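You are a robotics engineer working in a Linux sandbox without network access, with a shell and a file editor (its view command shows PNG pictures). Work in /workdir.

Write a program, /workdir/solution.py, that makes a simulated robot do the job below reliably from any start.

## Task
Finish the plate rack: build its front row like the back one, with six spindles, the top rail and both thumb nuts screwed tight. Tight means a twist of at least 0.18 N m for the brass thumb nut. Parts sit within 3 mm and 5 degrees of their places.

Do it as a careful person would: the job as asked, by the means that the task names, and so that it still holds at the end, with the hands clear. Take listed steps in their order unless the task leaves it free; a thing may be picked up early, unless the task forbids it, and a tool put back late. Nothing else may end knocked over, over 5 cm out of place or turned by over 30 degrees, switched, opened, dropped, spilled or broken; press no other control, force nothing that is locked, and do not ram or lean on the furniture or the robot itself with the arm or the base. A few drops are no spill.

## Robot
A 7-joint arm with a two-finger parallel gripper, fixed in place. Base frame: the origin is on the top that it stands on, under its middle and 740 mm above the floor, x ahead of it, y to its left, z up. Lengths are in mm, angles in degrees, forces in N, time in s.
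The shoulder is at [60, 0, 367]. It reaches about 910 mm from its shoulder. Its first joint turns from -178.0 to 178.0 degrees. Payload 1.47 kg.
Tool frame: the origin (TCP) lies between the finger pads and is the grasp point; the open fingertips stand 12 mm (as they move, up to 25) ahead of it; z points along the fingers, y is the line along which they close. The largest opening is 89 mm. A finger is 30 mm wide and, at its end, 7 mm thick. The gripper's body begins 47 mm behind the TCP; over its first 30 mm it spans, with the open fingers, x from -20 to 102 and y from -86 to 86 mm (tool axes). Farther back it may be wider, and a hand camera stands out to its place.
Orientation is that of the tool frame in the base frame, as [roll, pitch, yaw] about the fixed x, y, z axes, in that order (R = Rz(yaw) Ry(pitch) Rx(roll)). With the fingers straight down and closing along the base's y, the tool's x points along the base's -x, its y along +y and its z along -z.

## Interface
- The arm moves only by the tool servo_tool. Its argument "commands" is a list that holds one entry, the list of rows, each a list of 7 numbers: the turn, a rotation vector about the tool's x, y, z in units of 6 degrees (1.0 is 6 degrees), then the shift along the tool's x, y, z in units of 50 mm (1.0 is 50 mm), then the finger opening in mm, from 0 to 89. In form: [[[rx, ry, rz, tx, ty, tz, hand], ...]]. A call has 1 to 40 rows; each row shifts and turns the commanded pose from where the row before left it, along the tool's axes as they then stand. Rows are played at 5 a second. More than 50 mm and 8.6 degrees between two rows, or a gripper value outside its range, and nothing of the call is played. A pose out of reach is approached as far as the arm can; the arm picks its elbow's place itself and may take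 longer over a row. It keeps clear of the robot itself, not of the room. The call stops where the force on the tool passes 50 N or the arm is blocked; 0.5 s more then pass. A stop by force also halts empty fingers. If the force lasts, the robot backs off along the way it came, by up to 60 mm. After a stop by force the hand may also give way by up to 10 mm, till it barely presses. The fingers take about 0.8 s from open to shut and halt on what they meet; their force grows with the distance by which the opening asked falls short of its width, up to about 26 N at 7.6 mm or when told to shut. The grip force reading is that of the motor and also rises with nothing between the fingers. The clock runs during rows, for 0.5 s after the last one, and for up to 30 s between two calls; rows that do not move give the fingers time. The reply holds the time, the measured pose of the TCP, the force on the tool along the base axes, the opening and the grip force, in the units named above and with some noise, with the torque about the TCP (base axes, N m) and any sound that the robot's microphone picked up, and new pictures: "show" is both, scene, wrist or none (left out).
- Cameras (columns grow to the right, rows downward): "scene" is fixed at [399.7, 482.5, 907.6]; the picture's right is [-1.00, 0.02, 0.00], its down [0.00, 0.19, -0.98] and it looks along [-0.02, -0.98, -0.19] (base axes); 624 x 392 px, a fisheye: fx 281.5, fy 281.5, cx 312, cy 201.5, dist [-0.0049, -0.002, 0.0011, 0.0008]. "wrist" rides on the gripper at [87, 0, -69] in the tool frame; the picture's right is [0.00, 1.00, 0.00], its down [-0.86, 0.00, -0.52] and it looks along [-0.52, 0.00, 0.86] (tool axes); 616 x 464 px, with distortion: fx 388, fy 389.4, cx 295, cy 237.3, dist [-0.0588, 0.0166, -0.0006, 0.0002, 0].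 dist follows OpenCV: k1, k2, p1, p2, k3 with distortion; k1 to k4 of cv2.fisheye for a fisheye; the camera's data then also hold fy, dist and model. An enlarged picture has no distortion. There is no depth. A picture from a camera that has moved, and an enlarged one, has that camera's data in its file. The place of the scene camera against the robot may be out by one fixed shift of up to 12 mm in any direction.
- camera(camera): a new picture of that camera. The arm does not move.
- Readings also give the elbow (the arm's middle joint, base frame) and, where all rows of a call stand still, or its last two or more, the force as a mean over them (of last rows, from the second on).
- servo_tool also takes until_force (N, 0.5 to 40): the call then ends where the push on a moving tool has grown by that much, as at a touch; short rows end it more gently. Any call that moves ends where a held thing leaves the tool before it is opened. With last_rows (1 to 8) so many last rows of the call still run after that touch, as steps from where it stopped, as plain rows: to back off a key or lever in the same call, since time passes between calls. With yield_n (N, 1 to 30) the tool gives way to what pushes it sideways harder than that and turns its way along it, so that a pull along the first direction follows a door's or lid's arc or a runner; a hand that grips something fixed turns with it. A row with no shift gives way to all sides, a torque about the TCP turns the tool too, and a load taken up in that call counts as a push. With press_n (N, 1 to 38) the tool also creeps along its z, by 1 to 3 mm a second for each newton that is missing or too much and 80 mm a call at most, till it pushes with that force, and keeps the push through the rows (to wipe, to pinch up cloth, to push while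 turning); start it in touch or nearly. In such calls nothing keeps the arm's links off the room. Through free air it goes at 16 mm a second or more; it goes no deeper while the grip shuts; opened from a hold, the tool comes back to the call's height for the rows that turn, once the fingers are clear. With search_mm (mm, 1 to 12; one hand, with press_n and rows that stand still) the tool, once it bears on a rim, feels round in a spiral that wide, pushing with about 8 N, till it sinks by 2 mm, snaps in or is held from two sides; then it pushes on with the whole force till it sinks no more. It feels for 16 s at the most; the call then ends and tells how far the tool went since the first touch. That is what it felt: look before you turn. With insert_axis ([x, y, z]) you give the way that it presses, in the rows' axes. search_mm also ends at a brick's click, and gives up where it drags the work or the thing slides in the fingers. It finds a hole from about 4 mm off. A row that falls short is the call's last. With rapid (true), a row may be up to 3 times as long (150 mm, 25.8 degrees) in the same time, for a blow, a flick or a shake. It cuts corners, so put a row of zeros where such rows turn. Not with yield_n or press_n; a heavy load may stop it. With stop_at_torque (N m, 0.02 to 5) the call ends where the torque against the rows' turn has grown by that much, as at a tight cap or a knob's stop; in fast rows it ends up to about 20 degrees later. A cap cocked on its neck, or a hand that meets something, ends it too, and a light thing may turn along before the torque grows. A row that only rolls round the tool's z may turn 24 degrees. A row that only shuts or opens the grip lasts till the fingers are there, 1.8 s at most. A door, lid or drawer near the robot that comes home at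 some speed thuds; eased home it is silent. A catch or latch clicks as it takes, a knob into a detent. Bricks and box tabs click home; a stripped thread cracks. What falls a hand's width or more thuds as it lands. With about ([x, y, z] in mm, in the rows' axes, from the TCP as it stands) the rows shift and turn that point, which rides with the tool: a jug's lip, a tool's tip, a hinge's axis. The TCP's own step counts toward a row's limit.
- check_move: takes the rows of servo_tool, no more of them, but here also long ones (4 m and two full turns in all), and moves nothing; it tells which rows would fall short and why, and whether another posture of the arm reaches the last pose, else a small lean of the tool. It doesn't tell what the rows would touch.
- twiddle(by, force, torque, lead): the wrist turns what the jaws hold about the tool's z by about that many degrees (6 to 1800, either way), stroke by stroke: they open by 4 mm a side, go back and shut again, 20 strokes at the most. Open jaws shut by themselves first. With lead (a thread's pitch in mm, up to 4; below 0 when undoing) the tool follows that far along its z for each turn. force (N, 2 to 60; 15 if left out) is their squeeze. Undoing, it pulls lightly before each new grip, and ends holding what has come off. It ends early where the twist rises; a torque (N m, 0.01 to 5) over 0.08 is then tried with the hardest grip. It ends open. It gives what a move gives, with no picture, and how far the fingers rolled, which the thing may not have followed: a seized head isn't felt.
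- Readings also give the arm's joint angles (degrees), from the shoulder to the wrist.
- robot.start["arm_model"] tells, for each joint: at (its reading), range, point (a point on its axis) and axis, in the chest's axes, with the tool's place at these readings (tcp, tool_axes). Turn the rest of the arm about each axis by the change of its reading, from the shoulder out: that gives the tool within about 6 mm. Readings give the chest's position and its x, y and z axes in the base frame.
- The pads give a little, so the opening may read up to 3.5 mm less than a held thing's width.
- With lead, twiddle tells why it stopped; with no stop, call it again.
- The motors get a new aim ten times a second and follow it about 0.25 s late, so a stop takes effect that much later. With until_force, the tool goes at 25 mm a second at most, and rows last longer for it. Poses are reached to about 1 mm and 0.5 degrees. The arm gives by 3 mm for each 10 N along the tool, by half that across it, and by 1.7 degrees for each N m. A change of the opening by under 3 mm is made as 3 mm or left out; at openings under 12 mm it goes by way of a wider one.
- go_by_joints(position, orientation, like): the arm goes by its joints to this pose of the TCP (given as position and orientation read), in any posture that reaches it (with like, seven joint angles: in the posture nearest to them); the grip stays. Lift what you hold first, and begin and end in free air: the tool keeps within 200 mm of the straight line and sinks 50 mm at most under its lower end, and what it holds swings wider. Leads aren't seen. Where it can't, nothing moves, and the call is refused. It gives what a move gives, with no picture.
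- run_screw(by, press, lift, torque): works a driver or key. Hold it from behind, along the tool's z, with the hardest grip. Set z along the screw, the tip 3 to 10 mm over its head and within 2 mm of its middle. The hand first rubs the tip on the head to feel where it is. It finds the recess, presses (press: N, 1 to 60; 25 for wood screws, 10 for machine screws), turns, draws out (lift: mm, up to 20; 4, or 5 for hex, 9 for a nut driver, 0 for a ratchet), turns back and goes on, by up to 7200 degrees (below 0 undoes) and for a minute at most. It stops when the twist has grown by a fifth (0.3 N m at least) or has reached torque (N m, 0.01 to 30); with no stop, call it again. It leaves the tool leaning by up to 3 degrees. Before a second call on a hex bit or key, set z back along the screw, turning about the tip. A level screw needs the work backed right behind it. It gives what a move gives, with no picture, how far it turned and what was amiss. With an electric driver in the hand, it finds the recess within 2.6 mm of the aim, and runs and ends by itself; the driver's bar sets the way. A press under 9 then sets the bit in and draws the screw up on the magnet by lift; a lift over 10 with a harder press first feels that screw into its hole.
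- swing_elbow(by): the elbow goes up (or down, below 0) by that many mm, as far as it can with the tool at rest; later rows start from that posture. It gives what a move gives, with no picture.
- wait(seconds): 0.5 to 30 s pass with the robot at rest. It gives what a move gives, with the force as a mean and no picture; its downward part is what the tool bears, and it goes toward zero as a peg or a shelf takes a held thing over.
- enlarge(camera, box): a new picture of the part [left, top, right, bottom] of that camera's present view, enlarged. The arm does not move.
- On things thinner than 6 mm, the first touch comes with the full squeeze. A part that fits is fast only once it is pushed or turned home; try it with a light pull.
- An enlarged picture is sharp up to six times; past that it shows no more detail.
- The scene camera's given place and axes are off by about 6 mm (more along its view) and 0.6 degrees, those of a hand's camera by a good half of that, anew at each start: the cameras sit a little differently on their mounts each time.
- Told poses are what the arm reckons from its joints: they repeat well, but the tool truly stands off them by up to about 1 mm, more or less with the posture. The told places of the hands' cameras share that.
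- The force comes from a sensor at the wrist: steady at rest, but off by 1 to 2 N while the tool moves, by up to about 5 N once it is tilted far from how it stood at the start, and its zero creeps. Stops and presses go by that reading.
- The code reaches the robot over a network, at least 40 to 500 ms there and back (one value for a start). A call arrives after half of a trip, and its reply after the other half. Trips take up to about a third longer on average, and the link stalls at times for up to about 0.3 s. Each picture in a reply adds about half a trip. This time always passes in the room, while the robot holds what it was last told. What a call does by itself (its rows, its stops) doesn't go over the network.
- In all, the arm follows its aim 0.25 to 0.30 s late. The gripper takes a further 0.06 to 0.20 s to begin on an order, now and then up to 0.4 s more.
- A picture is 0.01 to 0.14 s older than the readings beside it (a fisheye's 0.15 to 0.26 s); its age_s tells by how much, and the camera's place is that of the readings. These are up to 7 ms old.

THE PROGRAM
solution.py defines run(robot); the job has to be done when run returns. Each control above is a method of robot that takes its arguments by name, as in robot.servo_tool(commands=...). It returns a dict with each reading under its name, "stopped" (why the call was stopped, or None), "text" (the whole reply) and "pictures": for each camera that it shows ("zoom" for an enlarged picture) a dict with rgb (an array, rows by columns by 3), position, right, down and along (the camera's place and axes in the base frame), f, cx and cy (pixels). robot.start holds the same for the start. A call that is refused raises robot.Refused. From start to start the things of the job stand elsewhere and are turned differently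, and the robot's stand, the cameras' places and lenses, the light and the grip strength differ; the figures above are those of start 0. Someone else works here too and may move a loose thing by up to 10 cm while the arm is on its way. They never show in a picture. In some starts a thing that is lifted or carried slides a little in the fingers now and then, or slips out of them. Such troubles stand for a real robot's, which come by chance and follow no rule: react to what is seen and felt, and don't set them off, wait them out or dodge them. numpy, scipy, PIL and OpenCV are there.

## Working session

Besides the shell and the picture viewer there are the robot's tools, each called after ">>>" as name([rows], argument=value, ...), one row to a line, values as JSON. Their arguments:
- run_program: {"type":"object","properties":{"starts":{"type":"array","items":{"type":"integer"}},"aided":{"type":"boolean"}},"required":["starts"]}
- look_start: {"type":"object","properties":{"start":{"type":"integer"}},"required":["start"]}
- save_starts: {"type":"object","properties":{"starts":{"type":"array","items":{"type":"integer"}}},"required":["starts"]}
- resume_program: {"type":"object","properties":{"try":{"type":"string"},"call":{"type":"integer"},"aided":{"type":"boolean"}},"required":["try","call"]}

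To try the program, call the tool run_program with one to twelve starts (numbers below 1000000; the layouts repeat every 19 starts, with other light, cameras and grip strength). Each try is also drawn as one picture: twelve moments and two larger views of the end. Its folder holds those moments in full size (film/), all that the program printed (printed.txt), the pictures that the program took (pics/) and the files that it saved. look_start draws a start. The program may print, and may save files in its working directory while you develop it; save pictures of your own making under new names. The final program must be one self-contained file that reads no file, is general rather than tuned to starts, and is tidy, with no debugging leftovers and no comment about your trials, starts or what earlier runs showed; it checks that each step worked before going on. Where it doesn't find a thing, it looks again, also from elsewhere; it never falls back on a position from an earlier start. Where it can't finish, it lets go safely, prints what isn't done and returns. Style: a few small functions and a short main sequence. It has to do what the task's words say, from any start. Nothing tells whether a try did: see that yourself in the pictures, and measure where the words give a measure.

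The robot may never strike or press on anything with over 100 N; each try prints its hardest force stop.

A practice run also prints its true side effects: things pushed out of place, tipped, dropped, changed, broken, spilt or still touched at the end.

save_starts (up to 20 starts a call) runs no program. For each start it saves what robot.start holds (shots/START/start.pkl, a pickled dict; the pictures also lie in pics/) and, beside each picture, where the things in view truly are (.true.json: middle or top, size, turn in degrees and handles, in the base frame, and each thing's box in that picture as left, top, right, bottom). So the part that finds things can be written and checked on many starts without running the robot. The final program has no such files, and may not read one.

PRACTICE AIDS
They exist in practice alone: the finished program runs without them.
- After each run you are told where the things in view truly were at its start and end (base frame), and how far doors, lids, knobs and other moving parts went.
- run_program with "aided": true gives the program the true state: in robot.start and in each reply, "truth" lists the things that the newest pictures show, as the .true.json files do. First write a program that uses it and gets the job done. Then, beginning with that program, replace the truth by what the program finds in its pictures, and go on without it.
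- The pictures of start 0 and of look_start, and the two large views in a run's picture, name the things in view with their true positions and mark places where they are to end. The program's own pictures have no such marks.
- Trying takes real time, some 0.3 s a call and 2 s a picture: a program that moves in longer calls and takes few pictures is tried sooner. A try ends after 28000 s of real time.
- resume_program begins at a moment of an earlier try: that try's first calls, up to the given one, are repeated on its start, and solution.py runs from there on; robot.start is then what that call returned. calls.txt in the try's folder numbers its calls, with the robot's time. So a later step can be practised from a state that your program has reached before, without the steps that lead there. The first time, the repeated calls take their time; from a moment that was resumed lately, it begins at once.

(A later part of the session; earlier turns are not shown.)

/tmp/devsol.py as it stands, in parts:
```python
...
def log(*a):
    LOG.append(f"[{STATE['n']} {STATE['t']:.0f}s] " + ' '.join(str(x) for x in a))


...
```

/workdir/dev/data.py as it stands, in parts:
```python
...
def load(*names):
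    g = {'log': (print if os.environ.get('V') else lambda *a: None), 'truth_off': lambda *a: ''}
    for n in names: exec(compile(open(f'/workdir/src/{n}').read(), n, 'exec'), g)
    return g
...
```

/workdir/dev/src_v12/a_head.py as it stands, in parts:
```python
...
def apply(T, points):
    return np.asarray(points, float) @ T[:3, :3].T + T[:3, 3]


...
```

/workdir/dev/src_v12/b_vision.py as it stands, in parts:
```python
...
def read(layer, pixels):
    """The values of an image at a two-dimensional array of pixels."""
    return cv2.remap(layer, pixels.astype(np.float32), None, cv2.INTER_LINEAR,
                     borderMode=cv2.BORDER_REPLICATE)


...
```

```bash
cd /workdir && cat src/e_plan.py
```

```text
# ---------------------------------------------------------------- what is in the way

def box(frame, size):
    """The middle and the half size of a box that stands on a frame."""
    return frame @ pose(UP * size[2] / 2), np.array(size) / 2


class Kit:
    """What is known of the kit. Fitted parts are in the rack's frame, all else in the base frame.

    loose parts are ready to be taken, fallen ones are not, and suspect is where one may have gone.
    blocked are the grasps that the hand did not get down to."""

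    def __init__(self, rack):
        self.rack, self.board, self.suspect = rack, rack, rack
        self.holders, self.loose, self.fallen, self.blocked = [], [], [], []
        self.retries, self.wound = 0, 0.0
        self.fitted = [(Spindle, pose((x, BACK, HOLE_FLOOR))) for x in ROW]
        self.fitted += [(Rail, pose((0, BACK, RAIL_TOP - RAIL_HEIGHT)))]
        self.fitted += [(Nut, pose((x, BACK, RAIL_TOP))) for x in (-POST, POST)]

    def parts(self, kind):
        return [T for k, T in self.loose if k is kind]

    def known(self, kind):
        return self.parts(kind) + [self.rack @ T for k, T in self.fitted if k is kind]

    def lacks(self, kind):
        return len(self.known(kind)) < 2 * kind.count

    def forget(self, part):
        self.loose = [(kind, T) for kind, T in self.loose if T is not part]

    def boxes(self):
        rack = [((0, 0, 0), (340, 170, BASE_TOP))]
        rack += [((x, y, 0), size) for x in (-POST, POST) for y in (FRONT, BACK)
                 for size in ((22, 22, RAIL_TOP - RAIL_HEIGHT), (6, 6, STUD_TIP))]
        board = [((0, 0, TABLE - 99), (3000, 3000, 99)), ((0, -35, TABLE), (600, 320, -TABLE))]
        board += [((x, -35, 0), (8, 320, 12)) for x in (-297, 297)]
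        board += [((x, -155, 0), (10, 48, RAIL_REST)) for x in (-84, 84)]
        return ([box(self.rack @ pose(place), size) for place, size in rack]
                + [box(self.board @ pose(place), size) for place, size in board]
                + [box(self.rack @ T, kind.size) for kind, T in self.fitted]
                + [box(T, kind.size) for kind, T in self.loose + self.fallen + [(Holder, T) for T in self.holders]])


def hand_balls(opening):
    """The hand as balls: x, y, z, radius, and the room that each should have."""
    profile = ((12.5, 3.5, 21.7, 3.5), (12.5, 3.5, 14, 3.5), (7, 11, 10.5, 3), (9.5, 6.5, 2, 6.5),
               (9.5, 6.5, -10, 6.5), (9, 9, -22, 7), (6, 17, -35, 10))
    fingers = [(share * x, side * (opening / 2 + y), z, r, 3)
               for x, y, z, r in profile for side in (-1, 1) for share in (-1, -0.3, 0.3, 1)]
    body = ([(0, side * (opening / 2 + y), z, 14) for side in (-1, 1) for y in (12, 37) for z in (-50, -68, -85)]
            + [(0, y, z, 32) for y in (-22, 22) for z in (-77, -100, -130)]
            + [(x, 0, z, 21) for x in (50, 87) for z in (-78, -92)]
            + [(-42, 0, z, 18) for z in (-95, -120)] + [(0, 0, z, 48) for z in (-170, -210, -247)])
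    return np.array(fingers + [(*ball, 20) for ball in body])


def crowding(centres, radii, room, boxes):
    """A cost for each set of balls: 0 with room to spare, 10 where one touches a box."""
    worst = 0.0
    for middle, half in boxes:
        outside = np.maximum(abs((centres - middle[:3, 3]) @ middle[:3, :3]) - half, 0)
        gaps = np.sqrt(dot(outside, outside))[..., 0] - radii
        worst = np.maximum(worst, np.max(1 - gaps / room, -1))
    return 10 * worst ** 4


def is_inside(point, margin, boxes):
    return bool(crowding(point[None], 0, margin, boxes) > 0)


# ---------------------------------------------------------------- choosing poses

def posture(tools):
    """The wrist, the elbow and the last three joint angles at tool poses, with the elbow up."""
    fingers = tools[..., :3, 2]
    hub = tools[..., :3, 3] - HAND_LENGTH * fingers
    forearm = ahead = unit((tools[..., :3, 3] - SHOULDER) * (1, 1, 0))
    for _ in range(4):
        wrist = hub - WRIST_OFFSET * unit(forearm - fingers * dot(forearm, fingers))
        reach = wrist - SHOULDER
        out, span = unit(reach * (1, 1, 0)) * np.sign(dot(reach, ahead)), np.sqrt(dot(reach, reach))
        corner = np.arccos(np.clip((FOREARM ** 2 + span ** 2 - UPPER_ARM ** 2) / (2 * FOREARM * span), -1, 1))
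        slope = np.arctan2(reach[..., 2:], dot(reach, out)) - corner
        direct, forearm = (out * np.cos(a) + UP * np.sin(a) for a in (slope, slope - np.radians(FOREARM_KINK)))
    hinge = unit(np.cross(forearm, fingers))
    angles = (angle_about(forearm, np.cross(UP, out), hinge), angle_about(hinge, forearm, fingers),
              angle_about(fingers, hinge, -tools[..., :3, 1]))
    return wrist, wrist - FOREARM * direct, angles


def stretch(tools):
    """The wrist's distance from the shoulder, and how much of that is towards the TCP."""
    reach = posture(tools)[0] - SHOULDER
    return np.linalg.norm(reach, axis=-1), dot(reach, unit((tools[..., :3, 3] - SHOULDER) * (1, 1, 0)))[..., 0]


def within_reach(tool):
    """The pose, shifted towards the robot or away from it as far as the arm's reach asks."""
    for _ in range(5):
        span, ahead = stretch(tool)
        shift = max(np.clip(span, 200, FULL_SPAN) - span, 40 - ahead)
        tool = pose(shift * unit((tool[:3, 3] - SHOULDER) * (1, 1, 0))) @ tool
    return tool


def strain(tools):
    """A cost that grows near the limits of the arm."""
    (span, ahead), (roll, bend, twist) = stretch(tools), posture(tools)[2]
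    limits = [(span - 605) / 25, (230 - span) / 45, (50 - ahead) / 25, (35 - bend) / 18, (bend - 145) / 18,
              (abs(roll) - 110) / 30, (abs(twist) - 110) / 30]
    return np.sum(np.maximum(limits, 0) ** 4, 0) + 0.2 * (twist / 100) ** 2


def awkwardness(tools, kit, opening):
    """The strain, and a cost for an arm that comes near the kit or low down beside the board."""
    wrist, elbow, _ = posture(tools)
    balls = np.vstack([hand_balls(opening), [(0, 0, 0, 50, 20)] * 8])
    centres = in_world(tools, balls[:, :3])
    centres[..., -8:, :] = np.linspace(wrist, elbow, 8, axis=-2)
    local = apply(inverse(kit.board), centres)
    beyond = np.linalg.norm(np.maximum(abs(local[..., :2] - (0, -35)) - (300, 160), 0), axis=-1) + balls[:, 3] / 2
    exposed = np.max(np.minimum(beyond, 200 - local[..., 2] + balls[:, 3]), -1)
    plinth = crowding(centres, balls[:, 3], 25, [box(pose(PLINTH[0]), PLINTH[1])]) / 2
    repeats = sum(np.max(abs(centres - apply(T, balls[:, :3]))[..., :-8, :], (-1, -2)) < 30 for T in kit.blocked)
    return (strain(tools) + crowding(centres, *balls[:, 3:].T, kit.boxes()) + plinth + 12 * repeats
            + (np.maximum(exposed, 0) / 90) ** 4)


def viewpoint(arm, target, away, twist=0.0, slant=0.0):
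    """An easy tool pose from which the camera looks down at a point, about slant off the vertical."""
    options = []
    for extra in range(-32, 33, 8):
        tool = pointing_down((0, 0, 0), bearing(target) - twist, CAMERA_TILT + slant + extra)
        camera = tool @ arm.mount
        wanted = pose(target - away * camera[:3, 2] - camera[:3, 3]) @ tool
        tool = within_reach(wanted)
        options.append((strain(tool) + (extra / 24) ** 2 + (distance(tool, wanted) / 60) ** 2, tool))
    return min(options, key=lambda option: option[0])[1]


def turned(T, turns):
    return np.array([T @ upright((0, 0, 0), turn) for turn in turns])


def grasps_on(kind, part):
    return turned(part, kind.symmetry)[:, None] @ kind.grips


def overhead(kit, tool):
    """A pose behind the tool, high enough to pass over the kit."""
    return within_reach(backed(tool, min(tool[2, 3] - kit.rack[2, 3] - CLEAR, 0) / tool[2, 2]))


def column(kit, tool, extra=0.0):
    """Poses above a tool pose, up to where the hand, and what hangs below it, clears the kit.

    They lead straight up or, if the hand would catch on that way, back along it."""
    top, balls = kit.rack[2, 3] + CLEAR + 60 * (1 + tool[2, 2]) + extra, hand_balls(33)
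    for slant in (tool[:3, 2] * (1, 1, 0) / min(tool[2, 2], -0.7) * share for share in (0, 1)):
        way = [within_reach(pose(UP * height + slant * max(height - 25, 0)) @ tool)
               for height in np.linspace(0, max(top - tool[2, 3], 0), 9)[1:]]
        if crowding(in_world(np.array(way), balls[:, :3]), *balls[:, 3:].T, kit.boxes()).max() < 9:
            break
    return way[1::2]


def hand_crowding(arm, kit, goals):
    """The crowding of the hand at each step of the way through these poses."""
    balls = hand_balls(arm.opening)
    return crowding(in_world(np.array(arm.path(goals, 10)), balls[:, :3]), *balls[:, 3:].T, kit.boxes())


def passable(arm, kit, goals, margin=0):
    """Whether the hand clears the kit on its way through these poses, and the robot's body by a margin."""
    inwards = unit((PLINTH[0] - goals[-1][:3, 3]) * (1, 1, 0))
    return (hand_crowding(arm, kit, goals).max() < 9
            and all(arm.can_reach([pose(shift * inwards) @ T for T in goals]) for shift in {0, margin}))


def way_up(arm, kit):
    """Poses that take the hand clear of the kit: straight up, or else back along itself."""
    ways = [column(kit, arm.aim)]
    if arm.aim[2, 2] < -0.5:
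        ways += [[T, overhead(kit, T)] for T in (raised(arm.aim, height) for height in (60, 25, 0))]
    return min(ways, key=lambda way: max(hand_crowding(arm, kit, way).sum(), 5) + 20 * (not arm.can_reach(way)))


def choose_grasp(arm, kit, kind, part, goal):
    """The reachable grasp with the most room and a clear sight of the part that suits its goal, or None."""
    arm.grip(kind.opening)
    grips, grasps = np.array(kind.grips), grasps_on(kind, part)
    hovers = raised(grasps, kind.hover)
    later = awkwardness(raised(turned(goal, kind.put_turns)[:, None] @ grips, 20), kit, kind.opening).min(0)
    sight = np.linspace((hovers @ arm.mount)[..., :3, 3], apply(part, UP * kind.size[2]), 16, axis=-2)
    skew = 3 * (1 + grips[:, 2, 2]) + 8 * abs(grips[:, 2, 1]) + (grips[:, 0, 3] / 40) ** 2
    tips = grips[:, 2, 3] + FINGERTIP * grips[:, 2, 2]
    shallow = (tips - tips.min()) / 12 * (kind is Rail)
    cost = (awkwardness(grasps, kit, kind.opening) + awkwardness(hovers, kit, kind.opening) + later + skew
            + crowding(sight[..., :-2, :], 0, 10, kit.boxes()) / 3 + shallow).ravel()
    best = np.argsort(cost)[:min(120, np.sum(cost < 25))]
    for _, k, margin in sorted((cost[k] - 1.5 * margin, k, margin) for k in best for margin in (4, 0)):
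        grasp, hover = grasps.reshape(-1, 4, 4)[k], hovers.reshape(-1, 4, 4)[k]
        if passable(arm, kit, [overhead(kit, hover), hover, grasp], margin):
            log('option', kind.name, np.sum(cost < cost[k]), round(cost[k], 2), 'margin', margin, 'r', radius(grasp[:3, 3]).round(), 'lean', np.degrees(np.arcsin(grasp[2, 0])).round(), 'roll', np.degrees(np.arcsin(grasp[2, 1])).round(), 'at', apply(inverse(part), apply(grasp, UP * FINGERTIP)).round(), 'span', stretch(grasp)[0].round(), np.round(posture(grasp)[2]))
            return grasp
    return None


def stand_off(kit, kind, goal):
    """Where a held part waits while it is measured: above its goal, or aside towards the rack's middle."""
    return goal @ pose(np.multiply(kind.stand_off, (1, np.sign(goal[:3, 1] @ kit.rack[:3, 1]), 1)))


def choose_put(arm, kit, goal):
    """The held part's goal, turned so that the hand has the most room there."""
    kind, goals = arm.load, turned(goal, arm.load.put_turns)
    tools = arm.bringing(np.array([[T, stand_off(kit, kind, T)] for T in goals]))
    swing = abs(posture(tools[:, 0])[2][2] - arm.reading["joint angles"][6])
    return goals[np.argmin(awkwardness(tools, kit, kind.size[1]).sum(1) + swing / 500)]


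def spindle_route(arm, kit, end):
    """Tool poses that carry an upright spindle to a pose: round the posts if the way is free, else over them."""
    start, held = arm.aim, arm.held
    x0, x1 = ((inverse(kit.rack) @ T @ held)[0, 3] for T in (start, end))
    balls = np.array([(*apply(held, UP * z), 6, 8) for z in np.linspace(6, SPINDLE_LENGTH - 6, 14)])

    def passing(x, y):
        return pose((apply(kit.rack, (x, y, 0)) - (end @ held)[:3, 3]) * (1, 1, 0)) @ end

    for lane in (0, FRONT - 48):
        goals = [passing(np.clip(x0, -195, 195), lane), passing(x1, lane), end]
        tools = np.array(arm.path(goals, 8))
        if max(crowding(in_world(tools, balls[:, :3]), 6, 8, kit.boxes()) + awkwardness(tools, kit, 12)) < 6:
            return goals
    rise = [kit.rack[2, 3] + RAIL_TOP + NUT_HEIGHT + 14 - (T @ held)[2, 3] for T in (start, end)]
    log('HIGH ROUTE')
    return [raised(start, rise[0]), within_reach(raised(end, rise[1])), raised(end, rise[1] / 2), end]


def pinches(kind, part):
    """Ways to pinch a fallen part: its frames, the tool's poses, and how slight each hold is."""
    middle, ways = middle_of(kind, part), []
    for end in (1, -1) if kind is Spindle else (1,):
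        base = middle if kind is Rail else along(middle[:3, 3], end * middle[:3, 2])
        frames = turned(base @ pose(-UP * kind.size[2] / 2), kind.symmetry)
        frames = frames[abs(frames[:, 2, 1]) < 0.55]
        for frame, (waist, cost), lean, skew in product(frames, kind.waists, range(-60, 61, 15), kind.rolls):
            roll = elevation(frame[:3, 1]) + skew
            tool = pointing_down(apply(frame, waist), heading(frame[:3, 1]) - 90, lean, roll)
            ways += [(frame, tool @ pose((side, 0, depth - FINGERTIP)),
                      (6 / depth) ** 2 + (side / 14) ** 2 + (roll / 25) ** 2 + abs(skew) / 10 + cost)
                     for side in (-10, 0, 10) for depth in (3, 4.5, 6, 8, 11, 15)]
    return [np.array(values) for values in zip(*ways)]


def nut_rests(kit, part):
    """Where a fallen nut may be set down: the place of its knurl, its tilt there, and a cost.

    It is righted by stages: onto its edge over the hole of a holder, then aslant or upright on the mat.
    One that lies in a tight place may first have to go onto a holder much as it lies."""
    tilt_now, tops = 90 - elevation(part[:3, 2]), [raised(T, HOLDER_TOP) for T in kit.holders]
    on_edge = [(raised(T, 12), tilt, (tilt - 90) / 8) for T in tops for tilt in (90, 100, 110)]
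    if tilt_now > 115:
        stages = on_edge
        detours = [(raised(T, NUT_HEIGHT - KNURL + (180 - tilt) / 5), tilt, (180 - tilt) / 8 + room_at(kit, T, 45))
                   for T in tops for tilt in (180, 165)]
    else:
        mat = [kit.board @ pose((x, -150, 0)) for x in (-250, -200, -140, 140, 200, 250)]
        stages = [(raised(T, KNURL + min(tilt / 10, 2.5)), tilt, tilt / 7 + room_at(kit, T, 12))
                  for T in mat if all(distance(T, other) > 40 for other in kit.parts(Nut))
                  for tilt in (0, 15, 27, 50, 60) if tilt <= max(tilt_now - 20, 15)]
        detours = on_edge
    if any(distance(raised(T, NUT_HEIGHT), part) < 20 for T in tops):
        return stages
    return stages + [(T, tilt, cost + 14) for T, tilt, cost in detours]


def room_at(kit, place, lean):
    """How awkward it is at best to pinch a nut at a place with the hand leaning that much."""
    tools = turned(raised(place, 20), Nut.symmetry)[:, None] @ [pinch(0, 2, side * lean) for side in (-1, 1)]
    return awkwardness(tools, kit, Nut.opening).min()


def resting_places(kit, kind, part):
    """Poses in which to set a fallen part down, and a cost for each.

    A spindle goes into a free holder and the rail on its supports."""
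    if kind is Spindle:
        options = [(T, np.eye(4), 0.0) for T in kit.holders if all(distance(T, S) > 20 for S in kit.parts(Spindle))]
    elif kind is Rail:
        options = [(kit.board @ pose((0, -155, RAIL_REST + abs(tilt) / 4)), pose(turn=(tilt, 0, 0)), abs(tilt) / 8)
                   for tilt in (0, 15, -15)]
    else:
        options = [(T, pose(turn=(0, side * tilt, 0)) @ pose(-UP * KNURL), cost)
                   for T, tilt, cost in nut_rests(kit, part) for side in ((1, -1) if tilt % 180 else (1,))]
    return (np.concatenate([turned(T, kind.symmetry) @ tilted for T, tilted, _ in options]),
            np.repeat([cost for *_, cost in options], len(kind.symmetry)))


def transfer(kit, kind, start, end):
    """Tool poses that take a held part up from one pose, turn it in free air and bring it down over another."""
    if kind is Rail:
        return [raised(start, 30), raised(end, 30)]
    return column(kit, start, 0.8 * kind.size[2]) + column(kit, end, 0.8 * kind.size[2])[::-1]


def comes_through(kit, kind, held, goals):
    """Whether a part that is held so, once off its supports, passes these tool poses without catching on the kit."""
    tools = np.array([T for a, b in zip(goals, goals[1:]) for T in route(a, b, 6)][3:])
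    core = np.outer(np.linspace(-0.5, 0.5, 40), np.subtract(kind.size, min(kind.size)))
    return crowding(in_world(middle_of(kind, tools @ held), core), 4, 1, kit.boxes()).max() < 9


def choose_regrasp(arm, kit, kind, part):
    """For a fallen part: its frame, a grasp on it, and a more upright pose in which that grasp can leave it."""
    (frames, grasps, slight), (rests, rest_costs) = pinches(kind, part), resting_places(kit, kind, part)
    costs = slight + awkwardness(grasps, kit, arm.opening)
    limit = np.clip(costs.min() + 5, 14, 22)
    easy, options = np.flatnonzero(costs < limit), []
    for k in easy:
        puts = rests @ inverse(between_pads(inverse(grasps[k]) @ frames[k], kind))
        able = np.flatnonzero((puts[:, 2, 2] < 0.05) & (strain(puts) < 10))
        stride = len(able) * len(easy) // 50000 + 1
        able = able[k % stride::stride]
        efforts = zip(costs[k] + awkwardness(puts[able], kit, arm.opening), able)
        options += sorted((effort + rest_costs[j], k, j) for effort, j in efforts if effort < limit + 5)[:3]
    log('regrasp options', len(easy), len(options))
    for _, k, j in sorted(options)[:200]:
        rest = rests[j]
        put = rest @ inverse(between_pads(inverse(grasps[k]) @ frames[k], kind))
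        way = [grasps[k], *transfer(kit, kind, grasps[k], put)]
        down = [*column(kit, grasps[k])[::-1], grasps[k]]
        if (comes_through(kit, kind, inverse(put) @ rest, way)
                and passable(arm, kit, [*down, *way[1:], put]) and passable(arm, kit, down, 2)):
            log('regrasp', round(_, 1), round(costs[k], 1), round(slight[k], 1), 'leans', [round(float(np.degrees(np.arctan2(T[2, 0], -T[2, 2])))) for T in (grasps[k], put)], 'tip at', apply(inverse(frames[k]), apply(grasps[k], UP * FINGERTIP)), 'rest', apply(inverse(kit.rack), rest[:3, 3]), round(90 - elevation(rest[:3, 2])), np.round(posture(put)[2]))
            return frames[k], grasps[k], rest
    raise Trouble(f"the fallen {kind.name} is out of reach")
```

>>> run_program(starts=[239], aided=true)

```text
start 239: the program ran to its end; ended at 973 s after 492 calls; force stops 0; side effects: none; picture: runs/070_start239/film.png
truly, at the start (base frame, mm): plate rack middle [427.0, -369.0, 111.0], turned 178.0 degrees; maple spindle middle [664.0, -275.0, 100.0], turned -178.0 degrees; maple spindle middle [667.0, -345.0, 100.0], turned -178.0 degrees; maple spindle middle [669.0, -415.0, 100.0], turned -178.0 degrees; maple spindle middle [184.0, -291.0, 100.0], turned -178.0 degrees; maple spindle middle [187.0, -361.0, 100.0], turned -178.0 degrees; maple spindle middle [189.0, -431.0, 100.0], turned -178.0 degrees; walnut top rail middle [422.0, -203.0, 33.0], turned -178.0 degrees; brass thumb nut middle [662.0, -200.0, 22.0], turned -178.0 degrees; brass thumb nut middle [182.0, -216.0, 22.0], turned -178.0 degrees; plate rack kit board middle [426.0, -323.0, 19.0], turned -178.0 degrees
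truly, at the end (base frame, mm): plate rack middle [427.0, -369.0, 111.0], turned 178.0 degrees; maple spindle middle [534.0, -312.0, 104.0], turned 164.0 degrees; maple spindle middle [492.0, -311.0, 104.0], turned 164.0 degrees; maple spindle middle [450.0, -309.0, 104.0], turned 149.0 degrees; maple spindle middle [366.0, -307.0, 104.0], turned -151.0 degrees; maple spindle middle [408.0, -308.0, 104.0], turned -152.0 degrees; maple spindle middle [324.0, -305.0, 104.0], turned -152.0 degrees; walnut top rail middle [429.0, -308.0, 183.0], turned 178.0 degrees; brass thumb nut middle [576.0, -313.0, 200.0], turned 165.0 degrees; brass thumb nut middle [282.0, -304.0, 200.0], turned 179.0 degrees; plate rack kit board middle [426.0, -323.0, 19.0], turned -178.0 degrees
The front row is built and both thumb nuts are tight.
end 492 972.8
```

```bash
cd /workdir && cut -c1-220 runs/070_start239/log.txt | tail -60
```

```text
[244 294s] socket 0.94 [ 0.4 -0.1 -0. ]
[250 306s] lowered spindle True -0.1 [-0.1, 0.1, 1.8]
[253 309s] confirm spindle 0.72 [-0.8  0.9  0.1] true-seen [ 0.8 -1.4 -0.5] tilt 0
[258 312s] HOLE free
[261 314s] option spindle 0 0.01 margin 4 r 445.0 lean 0.0 roll 0.0 at [  1.  -4. 131.] span 373.0 [-0. 37. -0.]
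[265 319s] hover spindle 0.57 [-0.1  0.8  0. ]
[284 339s] held spindle 0.7 [0.7] [ 0.8 -0.1 -0.3] true-seen [ 0.8 -1.2  0.1] tilt 0
[285 339s] socket 0.93 [ 0.3 -0.2  0. ]
[291 352s] lowered spindle True -0.6 [0.4, 0.1, 0.6]
[294 355s] confirm spindle 0.72 [-0.7  0.5  0.1] true-seen [ 0.9 -1.3 -0.5] tilt 0
[301 360s] recheck marks 5
[301 360s] recheck 5 0.03 [0.2 0.1 0. ] [ 0.  0. -0.]
[316 378s] standing 0.56 [0.5 0.3 0. ] true-seen [ 0.3 -0.8 -0.4] tilt 0
[316 378s] standing 0.56 [ 0.4  0.4 -0. ] true-seen [ 0.4 -1.2 -0.4] tilt 0
[316 378s] standing 0.57 [0.5 0.6 0. ] true-seen [ 0.1 -1.6 -0.4] tilt 0
[316 378s] standing 0.5 [0.4 0.6 0. ] true-seen [ 0.2 -1.  -0.4] tilt 0
[316 378s] standing 0.48 [0.4 0.9 0. ] true-seen [ 0.1 -1.4 -0.4] tilt 0
[316 378s] standing 0.56 [0.1 0.5 0. ] true-seen [ 0.4 -1.5 -0.4] tilt 0
[324 388s] recheck marks 5
[324 388s] recheck 5 0.04 [-0.1 -0.  -0. ] [ 0.  0. -0.]
[327 391s] option top rail 0 0.39 margin 4 r 418.0 lean -12.0 roll 0.0 at [ 0.  0. -4.] span 395.0 [-11.  32. -19.]
[331 398s] hover top rail 0.76 [ 1.  -0.2 -0. ]
[339 413s] held top rail 0.67 [-0.8  0.3  0. ] [-0.   0.1  0. ] true-seen [ 0.9 -0.1 -0.3] tilt 0
[345 427s] lowered top rail True -0.3 [-0.8, -0.1, 0.8]
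[348 430s] confirm top rail 0.53 [ 0.6 -0.2 -0.4] true-seen [ 0.6 -0.7  0. ] tilt 0
[356 438s] recheck marks 5
[356 438s] recheck 5 0.02 [-0.   0.2 -0. ] [0. 0. 0.]
[359 440s] option thumb nut 0 0.14 margin 4 r 633.0 lean -0.0 roll -0.0 at [0. 0. 2.] span 562.0 [ 0. 42. 10.]
[362 446s] hover thumb nut 0.88 [ 0.2 -0.4  0. ]
[372 462s] held thumb nut 0.88 [-0.2  0.3  0. ] [-0.   0.5  0. ] true-seen [ 0.8 -0.8 -0.1] tilt 1
[373 462s] socket 0.9 [ 0.2 -0.4  0. ]
[375 467s] lowered thumb nut True 5.2 [-0.6, 0.2, -0.2]
[376 469s] lowered thumb nut True 4.6 [0.0, -0.1, -0.9]
[379 472s] held thumb nut 0.78 [-0.2 -0.1  0. ] [ 0.   0.5 -0. ] true-seen [ 0.4 -0.4 -0.3] tilt 1
[380 472s] socket 0.85 [-0.1  0.   0. ]
[382 477s] lowered thumb nut True 4.9 [-0.2, 0.2, 0.2]
[383 479s] lowered thumb nut True 3.8 [0.5, -0.2, -0.7]
[386 483s] held thumb nut 0.67 [-0.3 -0.1  0. ] [ 0.   0.3 -0. ] true-seen [ 1.4 -0.   0.3] tilt 4
[387 483s] socket 0.85 [-0.3  0.3  0. ]
[391 490s] lowered thumb nut True 3.9 [0.0, 0.5, -0.8]
[392 492s] lowered thumb nut True -1.1 [0.1, 0.0, -0.1]
[395 495s] confirm thumb nut 0.92 [ 0.7 -0.7  0.1] true-seen [ 0.8 -0.4 -0.5] tilt 0
[407 568s]   ! twiddle ['screw', 'screw_down', 'persist']  {'fingers rolled': '1080.0'} [577.3, -314.2, 225.5] 38.4 
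[413 642s]   ! twiddle ['screw', 'screw_down', 'persist']  {'fingers rolled': '1080.0'} [576.8, -313.9, 222.6] 38.4 
[419 667s]   ! twiddle ['screw', 'screw_down', 'persist'] the twist at the wrist rose to the torque asked for {'fingers rolled': '37.0'} [577.2, -314.1, 221.4] 38.4 
[421 712s]   ! twiddle ['screw', 'screw_down', 'persist']  {'fingers rolled': '240.0'} [576.7, -313.8, 221.7] 38.8 
[429 720s] recheck marks 6
[429 720s] recheck 6 0.02 [-0.7 -0.5 -0. ] [ 0.   0.  -0.1]
[432 722s] option thumb nut 0 0.34 margin 4 r 256.0 lean -24.0 roll -0.0 at [-0.  0.  8.] span 288.0 [16. 33.  7.]
[436 730s] hover thumb nut 0.9 [0.9 0.8 0. ]
[446 746s] held thumb nut 0.68 [-1.4  0.1  0. ] [ 0.   0.3 -0. ] true-seen [ 1.9 -1.9 -0.7] tilt 0
[447 746s] socket 0.85 [-0.7 -0.4  0. ]
[452 755s] lowered thumb nut True -0.2 [0.2, -1.1, -1.8]
[455 758s] confirm thumb nut 0.94 [ 0.7 -1.2  0.1] true-seen [ 0.5 -1.1 -0.5] tilt 0
[464 828s]   ! twiddle ['screw', 'screw_down', 'persist']  {'fingers rolled': '1050.0'} [282.3, -304.3, 224.2] 38.8 
[467 897s]   ! twiddle ['screw', 'screw_down', 'persist']  {'fingers rolled': '1050.0'} [282.3, -304.4, 220.6] 38.8 
[473 922s]   ! twiddle ['screw', 'screw_down', 'persist'] the twist at the wrist rose to the torque asked for {'fingers rolled': '107.0'} [282.0, -304.7, 222.7] 39.5 
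[479 961s]   ! twiddle ['screw', 'screw_down', 'persist']  {'fingers rolled': '240.0'} [283.3, -303.5, 221.0] 38.4 
[487 970s] recheck marks 6
[487 970s] recheck 6 0.04 [ 0.9  0.2 -0. ] [0.  0.  0.1]
```

```bash
cd /workdir && cat > dev/t90.py <<'EOF'
import glob,re,collections
rows=[]
for f in sorted(glob.glob('/workdir/runs/0[4-7]*/log.txt')):
    seq=[];cur=None
    for l in open(f):
        if 'hover thumb nut' in l: cur=[];seq.append(cur);opt=last
        elif 'option thumb nut' in l: last=l
        elif cur is not None and 'held thumb nut' in l: cur.append([])
        elif cur and 'lowered thumb nut' in l: cur[-1].append(float(l.split()[6]))
        elif 'confirm' in l or 'regrasp' in l or 'TROUBLE' in l: cur=None
    for s in seq:
        if s: rows.append((f.split('/')[3],s))
c=collections.Counter(len(s) for _,s in rows); print(sorted(c.items()),len(rows))
for r,s in rows:
    if len(s)>1 or len(s[0])>1: print(r,s)
EOF
python dev/t90.py; sed -n 1,110p src/c_parts.py
```

```text
[(1, 122), (2, 9), (3, 3), (4, 4), (9, 1), (11, 1)] 140
042_start132 [[5.6], [6.3], [6.7], [-0.3]]
045_start141 [[5.5], [5.5], [6.8], [-0.1]]
045_start142 [[4.7, -0.4]]
045_start143 [[8.1], [1.3]]
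045_start150 [[5.3, -0.3]]
045_start151 [[10.3], [10.0], [10.1], [10.0], [10.1], [10.2], [10.0], [9.6], [9.9], [9.7], [2.9]]
045_start151 [[6.8], [5.6], [6.3], [5.4], [6.8], [7.3], [7.4], [7.4], [0.1]]
046_start151 [[5.4], [-0.1]]
046_start151 [[5.9], [-0.1]]
046_start154 [[5.3, -0.1]]
046_start155 [[4.8, -2.0]]
046_start155 [[5.5], [-0.1]]
046_start159 [[5.1, -0.1]]
053_start172 [[4.7, -0.3]]
053_start173 [[5.6], [5.5], [6.8], [-0.2]]
053_start174 [[5.8], [4.8, -0.0]]
053_start181 [[6.3], [5.6], [7.0], [-0.1]]
054_start184 [[5.3, -0.0]]
054_start185 [[5.7], [-0.2]]
054_start186 [[4.9, -1.6]]
054_start187 [[5.2, -0.2]]
054_start192 [[5.4], [-0.1]]
054_start193 [[5.5], [-0.0]]
057_start214 [[5.4], [0.4]]
057_start215 [[5.2, -0.3]]
057_start220 [[6.8], [8.4], [2.4]]
057_start222 [[4.6, -0.1]]
057_start222 [[4.1, 3.3]]
057_start222 [[10.2], [10.3], [3.3, 3.2]]
061_start225 [[4.0, -0.8]]
070_start239 [[5.2, 4.6], [4.9, 3.8], [3.9, -1.1]]
# ---------------------------------------------------------------- the kinds of part
# Each has its frame in the middle of its underside. masks(|x|, |y|) are the part and its
# surroundings seen from above, hue is what sets it off, grips are poses of the tool on it,
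# sink is how far it goes down into its place, and pushes are the forces tried there.
# A fallen one is tried in each of its tumbles, and is pinched with one of its rolls at one of its waists,
# which each have a cost.

IN_HAND = (1.5, 1, 1.5, 0.4, 1, 0.2)


def slides(xs, zs, turns):
    """The ways in which a part may have moved between the pads, in the tool's frame."""
    return np.reshape(np.array([pose((x, 0, z)) for x in xs for z in zs])[:, None]
                      @ [pose(turn=(0, turn, 0)) for turn in turns], (-1, 4, 4))


def pinch(x, low, lean, roll=0):
    """A tool pose on a part, with the lowest corner of the fingertips at the height low."""
    corner = 15 * abs(np.sin(np.radians(lean))) + 26 * abs(np.sin(np.radians(roll)))
    return (pose((x, 0, 9), (roll, 0, 0)) @ pointing_down(UP * (low + corner - 9), 0, lean)
            @ pose((0, 0, -FINGERTIP)))


class Holder:
    size, hue, contrast, turns = (36.3, 36.3, HOLDER_TOP), (0.5, 0, 0.5), 0.4, (0,)

    @staticmethod
    def masks(x, y):
        return (np.maximum(x, y) < 15) & (np.hypot(x, y) > 9), abs(np.maximum(x, y) - 24) < 4

    @staticmethod
    def outline(eye):
        return rectangle(*Holder.size, [7, 7])


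class Spindle:
    name, size, opening, hover = "spindle", (12.0, 12.0, SPINDLE_LENGTH), 30.0, 66.0
    sink = BASE_TOP - HOLE_FLOOR
    grips = [pointing_down(UP * SPINDLE_LENGTH, 0, lean) @ pose((max(lean, 0) / 4 - 4, 0, 16))
             for lean in (0, 12, -12, 24, -24)]
    symmetry, stand_off = range(0, 360, 15), (0, 14, 32)
    put_turns = [side + turn for side in (-90, 90) for turn in (-30, 30, -45, 45)]
    count, pushes = 6, (5, 12)
    waists, rolls = [(UP * z, 0) for z in (160, 140, 115, 86)], (0,)
    tumbles = slides((0, -5, 5), (0, -7, 7), (0, -3, 3))

    @staticmethod
    def socket(eye):
        return circle(6.2, UP * (Spindle.sink - 0.5), 32)

    @staticmethod
    def end(eye, z=SPINDLE_LENGTH):
        """The edges of a chamfered end that can be seen from eye."""
        outward = 1 if z else -1
        facing = (eye[2] - z) * outward / (np.hypot(*eye[:2]) + 1)
        arc = 2 * np.degrees(np.arccos(np.clip(-0.64 * facing, -1, 1)))
        face = circle(4.4, (0, 0, z), 20, heading(eye), 360 if facing > 0.15 else arc)
        shoulder = circle(6.0, (0, 0, z - 2.5 * outward), 16, heading(eye), max(arc, 160))
        return joined(face, shoulder) if arc > 60 else shoulder

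    @staticmethod
    def outline(eye):
        return joined(flanks(eye, 6.0, 4, SPINDLE_LENGTH - 4, 20), Spindle.end(eye), Spindle.end(eye, 0))

    @staticmethod
    def above_base(eye):
        return joined(flanks(eye, 6.0, Spindle.sink + 4, SPINDLE_LENGTH - 4, 20), Spindle.end(eye))


class Rail:
    name, size, opening, hover = "top rail", (330.0, 28.0, RAIL_HEIGHT), 35.0, 80.0
    count, pushes, sink = 1, (5, 12, 20), STUD_TIP - RAIL_TOP + RAIL_HEIGHT
    hue, contrast, turns = (1, -2, 1), 0.08, range(-90, 90, 3)
    grips = [pinch(x, low, lean, side * roll) for x in (0, -42, 42) for lean in (0, 12, -12, 24, -24, 36)
             for low, roll in ((-7, 0), (2, 0), (-3, 5), (3, 8.5), (-7, 16), (1.5, 16))
             for side in ((1, -1) if roll else (1,))]
    symmetry = put_turns = (0, 180)
    stand_off = (0, 0, 53)
    waists, rolls = [((x, 0, 13), (x / 70) ** 2) for x in range(-150, 151, 50)], (0, -12, 12)
    tumbles = [pose(UP * z, (roll, pitch, 0)) for z in (0, -9) for roll in (0, -25, 25) for pitch in (0, -4, 4)]
    slides = slides(range(-20, 21, 2), range(-2, 21, 2), range(-20, 21, 1))

    @staticmethod
    def masks(x, y):
        return (x < 163) & (y < 12), (x < 180) & (y < 25) & ((x > 167) | (y > 17))

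    @staticmethod
    def outline(eye):
        edges = [rectangle(*Rail.size, [34, 6])]
        for top in grid(ROW, 0, RAIL_HEIGHT)[0]:
            slope = elevation(eye - top)
            edges += [circle(8.4, top, 12)] * int(slope > 20)
            edges += [circle(6.4, top - 2 * UP, 12, heading(top - eye), 360 if slope > 55 else 170)] * int(slope > 30)
        return joined(*edges)


class Nut:
    name, size, opening, hover, sink = "thumb nut", (25.0, 25.0, NUT_HEIGHT), 42.0, 60.0, NUT_LEAD_IN
    hue, contrast, turns = (0, 1, -1), 0.33, (0,)
    grips = [pinch(0, 2, lean) for lean in (0, 12, -12, 24, -24, 33)]
    symmetry = put_turns = range(0, 360, 15)
    stand_off = (-13, 0, 29)
    count, pushes = 2, (5, 12)
    waists, rolls = [(UP * KNURL, 0), (UP * (KNURL - 3), 3)], (0, -10, 10, -20, 20)
    tumbles = [upright((0, 0, 0), yaw) @ pose(turn=(0, tilt, 0))
               for tilt, step in ((0, 360), (38, 45), (90, 30), (140, 45), (180, 360)) for yaw in range(0, 360, step)]
    slides = slides(np.arange(-12, 13, 1.5), np.arange(-3, 14, 1.5), range(-30, 31, 6))

    @staticmethod
    def masks(x, y):
```

```bash
cd /workdir && sed -n 110,135p src/c_parts.py; cat > dev/t91.py <<'EOF'
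import glob,re,pickle,sys,numpy as np
from scipy.spatial.transform import Rotation as R
np.set_printoptions(precision=2,suppress=True,linewidth=200)
for run in sys.argv[1:]:
    D=pickle.load(open(f'/workdir/runs/{run}/calls.pkl','rb')); C={c['n']:c for c in D['calls']}
    L=open(f'/workdir/runs/{run}/log.txt').read().split('\n')
    print('==',run)
    prev=''
    for l in L:
        if 'option thumb' in l: print(l[:120])
        if 'held thumb' in l or (prev and 'socket' in l): print('   ',l[:130])
        prev='held thumb' in l
        if 'lowered thumb' in l:
            n=int(l[1:].split()[0]); a,b=C[n-1]['r'],C[n]['r']
            Ra=R.from_euler('xyz',a['orientation'],degrees=True); Rb=R.from_euler('xyz',b['orientation'],degrees=True)
            y=Ra.as_matrix()[:,1]*(1,1,0); y/=np.linalg.norm(y); x=np.cross(-y,(0,0,1)); F=np.array([x,-y,(0,0,1)])
            pa=np.array(a['position'])+Ra.apply((0,0,20)); pb=np.array(b['position'])+Rb.apply((0,0,20))
            print('      ',n,l.split()[6],'drift',F@(pb-pa),'turn',np.degrees((Ra.inv()*Rb).as_rotvec()),'F',F@(np.array(b['ft_force'])-a['ft_force']),'at',pb)
EOF
python dev/t91.py 070_start239 053_start173 053_start181 045_start141 042_start132
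```

```text
    def masks(x, y):
        return abs(np.hypot(x, y) - 8) < 4, abs(np.hypot(x, y) - 18) < 4

    @staticmethod
    def socket(eye):
        return joined(circle(2.1, UP * NUT_LEAD_IN, 16), flanks(eye, 2.9, -4, NUT_LEAD_IN - 1.5, 8))

    @staticmethod
    def outline(eye):
        slope = elevation(eye - UP * 10)
        face, far, near = (NUT_HEIGHT, 15.2, 5.2) if slope > 0 else (0, 5.8, 15.8)
        edges = [(circle(12.5, UP * far, 16, heading(-eye), 180), True),
                 (circle(12.4, UP * (near if np.hypot(*eye[:2]) > 12 else far), 10, heading(eye), 120), True),
                 (circle(3.3, UP * face, 16), abs(slope) > 18),
                 (circle(7.5, UP * 0, 10, heading(eye), 150), slope < 18),
                 (flanks(eye, 12.5, 7, 14, 4), abs(slope) < 18)]
        return joined(*(edge for edge, seen in edges if seen))


# ---------------------------------------------------------------- finding parts that lie level

MAP = grid(*[np.arange(-270, 271, 1.5)] * 2)


def top_view(views, frame, hue):
    """A map of a hue on a level plane; the median of the views hides what stands higher."""
== 070_start239
[359 440s] option thumb nut 0 0.14 margin 4 r 633.0 lean -0.0 roll -0.0 at [0. 0. 2.] span 562.0 [ 0. 42. 10.]
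    [372 462s] held thumb nut 0.88 [-0.2  0.3  0. ] [-0.   0.5  0. ] true-seen [ 0.8 -0.8 -0.1] tilt 1
    [373 462s] socket 0.9 [ 0.2 -0.4  0. ]
       375 5.2 drift [ 0.08  0.77 -5.6 ] turn [-0.  -0.1  0. ] F [-0.75 -0.11  0.6 ] at [ 576.17 -313.46  210.9 ]
       376 4.6 drift [ 0.38 -0.24 -0.6 ] turn [0. 0. 0.] F [ 0.67  0.06 -0.7 ] at [ 576.37 -313.86  210.3 ]
    [379 472s] held thumb nut 0.78 [-0.2 -0.1  0. ] [ 0.   0.5 -0. ] true-seen [ 0.4 -0.4 -0.3] tilt 1
    [380 472s] socket 0.85 [-0.1  0.   0. ]
       382 4.9 drift [ 0.28 -0.06 -5.9 ] turn [0. 0. 0.] F [-0.47  0.18  0.9 ] at [ 576.27 -313.99  210.6 ]
       383 3.8 drift [ 0.53  0.1  -1.1 ] turn [0. 0. 0.] F [ 0.81  0.03 -0.9 ] at [ 576.77 -314.19  209.5 ]
    [386 483s] held thumb nut 0.67 [-0.3 -0.1  0. ] [ 0.   0.3 -0. ] true-seen [ 1.4 -0.   0.3] tilt 4
    [387 483s] socket 0.85 [-0.3  0.3  0. ]
       391 3.9 drift [-0.48 -0.04 -6.3 ] turn [ 0.  -0.1 -0. ] F [-0.92 -0.22 -0.1 ] at [ 576.63 -314.2   209.6 ]
       392 -1.1 drift [-0.17 -0.11 -5.  ] turn [0. 0. 0.] F [ 0.35 -0.37  0.7 ] at [ 576.43 -314.2   204.6 ]
[432 722s] option thumb nut 0 0.34 margin 4 r 256.0 lean -24.0 roll -0.0 at [-0.  0.  8.] span 288.0 [16. 33.  7.]
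    [446 746s] held thumb nut 0.68 [-1.4  0.1  0. ] [ 0.   0.3 -0. ] true-seen [ 1.9 -1.9 -0.7] tilt 0
    [447 746s] socket 0.85 [-0.7 -0.4  0. ]
       452 -0.2 drift [ -0.14  -0.01 -11.5 ] turn [0. 0. 0.] F [ 1.53  0.62 -1.9 ] at [ 283.88 -305.51  211.7 ]
== 053_start173
[387 472s] option thumb nut 0 0.13 margin 4 r 436.0 lean -12.0 roll -0.0 at [-0.  0.  5.] span 410.0 [13. 33. 24.]
    [397 490s] held thumb nut 0.79 [-0.9 -0.2  0. ] [ 0.   0.6 -0. ] true-seen [1.  0.9 2.3] tilt 0
    [398 490s] socket 0.82 [-2.6  0.1 -0. ]
       402 -0.4 drift [ -0.89   0.3  -11.19] turn [ 0.  -0.1  0. ] F [-0.75  1.2   0.3 ] at [304.48 303.83 206.19]
[440 700s] option thumb nut 0 0.54 margin 4 r 173.0 lean -24.0 roll 0.0 at [0. 0. 8.] span 215.0 [ 0. 25.  0.]
    [453 724s] held thumb nut 0.7 [-1.5 -0.2  0. ] [0.  0.2 0. ] true-seen [1.7 1.1 2.5] tilt 0
    [454 724s] socket 0.88 [-2.8  0.3  0. ]
       456 5.6 drift [ 0.18 -0.09 -5.3 ] turn [0. 0. 0.] F [-0.49  0.15  0.7 ] at [294.78   9.88 214.44]
    [459 730s] held thumb nut 0.78 [-0.3  0.   0. ] [-0.   0.6  0. ] true-seen [1.9 1.9 2.5] tilt 0
    [460 730s] socket 0.89 [-0.2 -0.3 -0. ]
       462 5.5 drift [-0.26 -0.22 -5.29] turn [ 0.  -0.1 -0. ] F [-0.27 -0.08  0.7 ] at [294.92   9.77 214.43]
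    [465 738s] held thumb nut 0.93 [-0.1 -0.2  0. ] [ 0.   0.8 -0. ] true-seen [1.6 2.3 2.5] tilt 1
    [466 738s] socket 0.87 [ 0.1 -0.1 -0. ]
       468 6.8 drift [ 0.41  0.35 -3.8 ] turn [0. 0. 0.] F [-0.22  0.23  1.1 ] at [296.17  11.21 215.75]
    [471 744s] held thumb nut 0.92 [-0.2  0.1  0. ] [-0.   0.7  0. ] true-seen [1.8 2.2 2.5] tilt 1
    [472 744s] socket 0.85 [ 0.1  0.1 -0. ]
       474 -0.2 drift [  0.36   0.07 -11.  ] turn [ 0.1 -0.   0. ] F [ 1.07 -0.12 -2.9 ] at [294.13   9.39 208.76]
== 053_start181
[343 392s] option thumb nut 0 0.15 margin 4 r 673.0 lean 12.0 roll -0.0 at [ 0. -0.  5.] span 557.0 [-6. 28. 19.]
    [353 410s] held thumb nut 0.85 [ 0.  -0.1  0. ] [-0.   0.3  0. ] true-seen [0.4 0.5 0.2] tilt 0
    [354 410s] socket 0.87 [-1.1 -0.1  0. ]
       360 -0.2 drift [ -0.4    0.09 -11.6 ] turn [-0.1  0.  -0. ] F [0.04 0.36 0.9 ] at [270.7  570.53 208.24]
[397 626s] option thumb nut 0 0.35 margin 4 r 236.0 lean -24.0 roll -0.0 at [0. 0. 8.] span 260.0 [32. 29.  9.]
    [407 645s] held thumb nut 0.92 [-0.5  0.2  0. ] [-0.   0.6 -0. ] true-seen [0.6 0.3 0. ] tilt 0
    [408 645s] socket 0.86 [ 0.8 -0.8 -0. ]
       414 6.3 drift [-0.41 -0.09 -5.1 ] turn [0. 0. 0.] F [-0.33 -0.15  0.7 ] at [288.34 279.58 216.72]
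    [417 656s] held thumb nut 0.96 [-0.4 -0.1  0. ] [ 0.   0.9 -0. ] true-seen [1.3 0.6 0.5] tilt 1
    [418 656s] socket 0.85 [-0.6 -0.6  0. ]
       421 5.6 drift [-0.01  0.22 -6.19] turn [-0.  -0.1  0. ] F [-0.35 -0.37  0.6 ] at [287.65 279.15 216.06]
    [424 664s] held thumb nut 0.96 [ 0.1 -0.2 -0. ] [-0.   0.6  0. ] true-seen [ 0.6  0.2 -0.1] tilt 1
    [425 664s] socket 0.81 [ 0.4 -0.1 -0. ]
       427 7.0 drift [ 0.1   0.36 -3.69] turn [-0.1 -0.1 -0. ] F [-0.96 -0.57  1.5 ] at [288.79 280.49 217.52]
    [430 671s] held thumb nut 0.96 [-0.2  0.1  0. ] [-0.   0.5  0. ] true-seen [0.6 1.  0.1] tilt 2
    [431 671s] socket 0.82 [-0.1  0.1  0. ]
       437 -0.1 drift [ -0.28  -0.06 -10.8 ] turn [0. 0. 0.] F [ 0.12 -0.19  0.6 ] at [287.18 278.8  210.44]
== 045_start141
[297 452s] option thumb nut 0 0.16 r 357.0 lean -12.0 roll -0.0 at [-0.  0.  5.] span 339.0 [ 8. 26. 10.]
    [310 475s] held thumb nut 0.77 [-1.   0.1  0. ] [ 0.   0.6 -0. ] true-seen [1.4 0.  0.3] tilt 1
    [311 475s] socket 0.89 [-0.3  0.1  0. ]
       317 -0.0 drift [ -0.45  -0.54 -11.  ] turn [0. 0. 0.] F [-0.19 -0.12  1.  ] at [286.77 256.9  206.31]
[343 685s] option thumb nut 0 0.35 r 204.0 lean -24.0 roll 0.0 at [ 0. -0.  8.] span 243.0 [-10.  29.  -2.]
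    [357 710s] held thumb nut 0.69 [-1.2 -0.2  0. ] [ 0.   0.3 -0. ] true-seen [2.1 1.1 1.3] tilt 0
    [358 710s] socket 0.88 [-2.1  0.5  0. ]
       361 5.5 drift [ 0.01 -0.32 -5.5 ] turn [0. 0. 0.] F [-0.34 -0.11  0.8 ] at [293.4  -36.71 215.37]
    [364 720s] held thumb nut 0.9 [ 0.2 -0.1  0. ] [-0.   0.6  0. ] true-seen [1.5 1.4 1.6] tilt 0
    [365 720s] socket 0.88 [ 0.6 -0.4 -0. ]
       367 5.5 drift [ 0.08 -0.63 -5.99] turn [ 0.1 -0.1 -0. ] F [-0.57  0.17  0.9 ] at [293.83 -36.99 215.37]
    [370 728s] held thumb nut 0.92 [-0.3  0.3  0. ] [-0.   0.6 -0. ] true-seen [2.2 1.  1.4] tilt 1
    [371 728s] socket 0.88 [-0.4  0.5  0. ]
       373 6.8 drift [ 0.66  0.2  -4.29] turn [-0.04 -0.1  -0.09] F [0.  0.  1.1] at [294.66 -35.87 216.72]
    [376 735s] held thumb nut 0.92 [-0.4  0.1  0. ] [ 0.   0.6 -0. ] true-seen [2.9 1.4 0.9] tilt 2
    [377 735s] socket 0.88 [-0.3 -0.2  0. ]
       379 -0.1 drift [ -0.6   -0.01 -10.87] turn [ 0.1 -0.2 -0. ] F [-0.92  1.11 -0.2 ] at [291.91 -37.21 209.83]
== 042_start132
[289 420s] option thumb nut 0 0.14 r 438.0 lean -12.0 roll -0.0 at [ 0. -0.  5.] span 412.0 [12. 33. 23.]
    [303 444s] held thumb nut 0.89 [-0.5 -0.2  0. ] [0.  0.6 0. ] true-seen [2.  0.3 1.6] tilt 1
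    [304 444s] socket 0.86 [-1.2 -0.   0. ]
       310 -0.3 drift [ -0.37  -0.21 -11.  ] turn [0. 0. 0.] F [-0.47 -0.18  1.5 ] at [280.8  303.77 206.75]
[336 680s] option thumb nut 0 0.65 r 169.0 lean -24.0 roll 0.0 at [0. 0. 8.] span 211.0 [-4. 25. -0.]
    [350 705s] held thumb nut 0.64 [-2.  -0.1  0. ] [0.  0.2 0. ] true-seen [3.8 0.9 1.4] tilt 1
    [351 705s] socket 0.8 [-2.1  0.2  0. ]
       357 5.6 drift [-0.6   0.06 -5.  ] turn [0. 0. 0.] F [-0.73 -0.01  1.  ] at [286.15   9.98 215.16]
    [360 718s] held thumb nut 0.64 [-0.4 -0.2  0. ] [0.  0.4 0. ] true-seen [3.9 1.  1.3] tilt 0
    [361 718s] socket 0.78 [ 0.2 -0.3 -0. ]
       367 6.3 drift [-0.07  0.12 -4.3 ] turn [0. 0. 0.] F [-0.26  0.18  1.  ] at [286.76   9.99 215.86]
    [370 732s] held thumb nut 0.67 [-0.   0.1  0. ] [ 0.   0.4 -0. ] true-seen [3.4 1.5 1.3] tilt 0
    [371 732s] socket 0.81 [-0.3  0.2  0. ]
       373 6.7 drift [ 1.33  0.04 -4.09] turn [ 0.  -0.1  0. ] F [0.03 0.1  0.8 ] at [288.52  10.76 216.3 ]
    [376 739s] held thumb nut 0.7 [-0.2 -0.1  0. ] [ 0.   0.4 -0. ] true-seen [3.6 0.8 1.4] tilt 1
    [377 739s] socket 0.81 [0.3 0.1 0. ]
       380 -0.3 drift [ -0.01   0.1  -11.09] turn [ 0.  -0.1 -0. ] F [-0.4 -0.3  0. ] at [285.52  10.05 209.34]
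```

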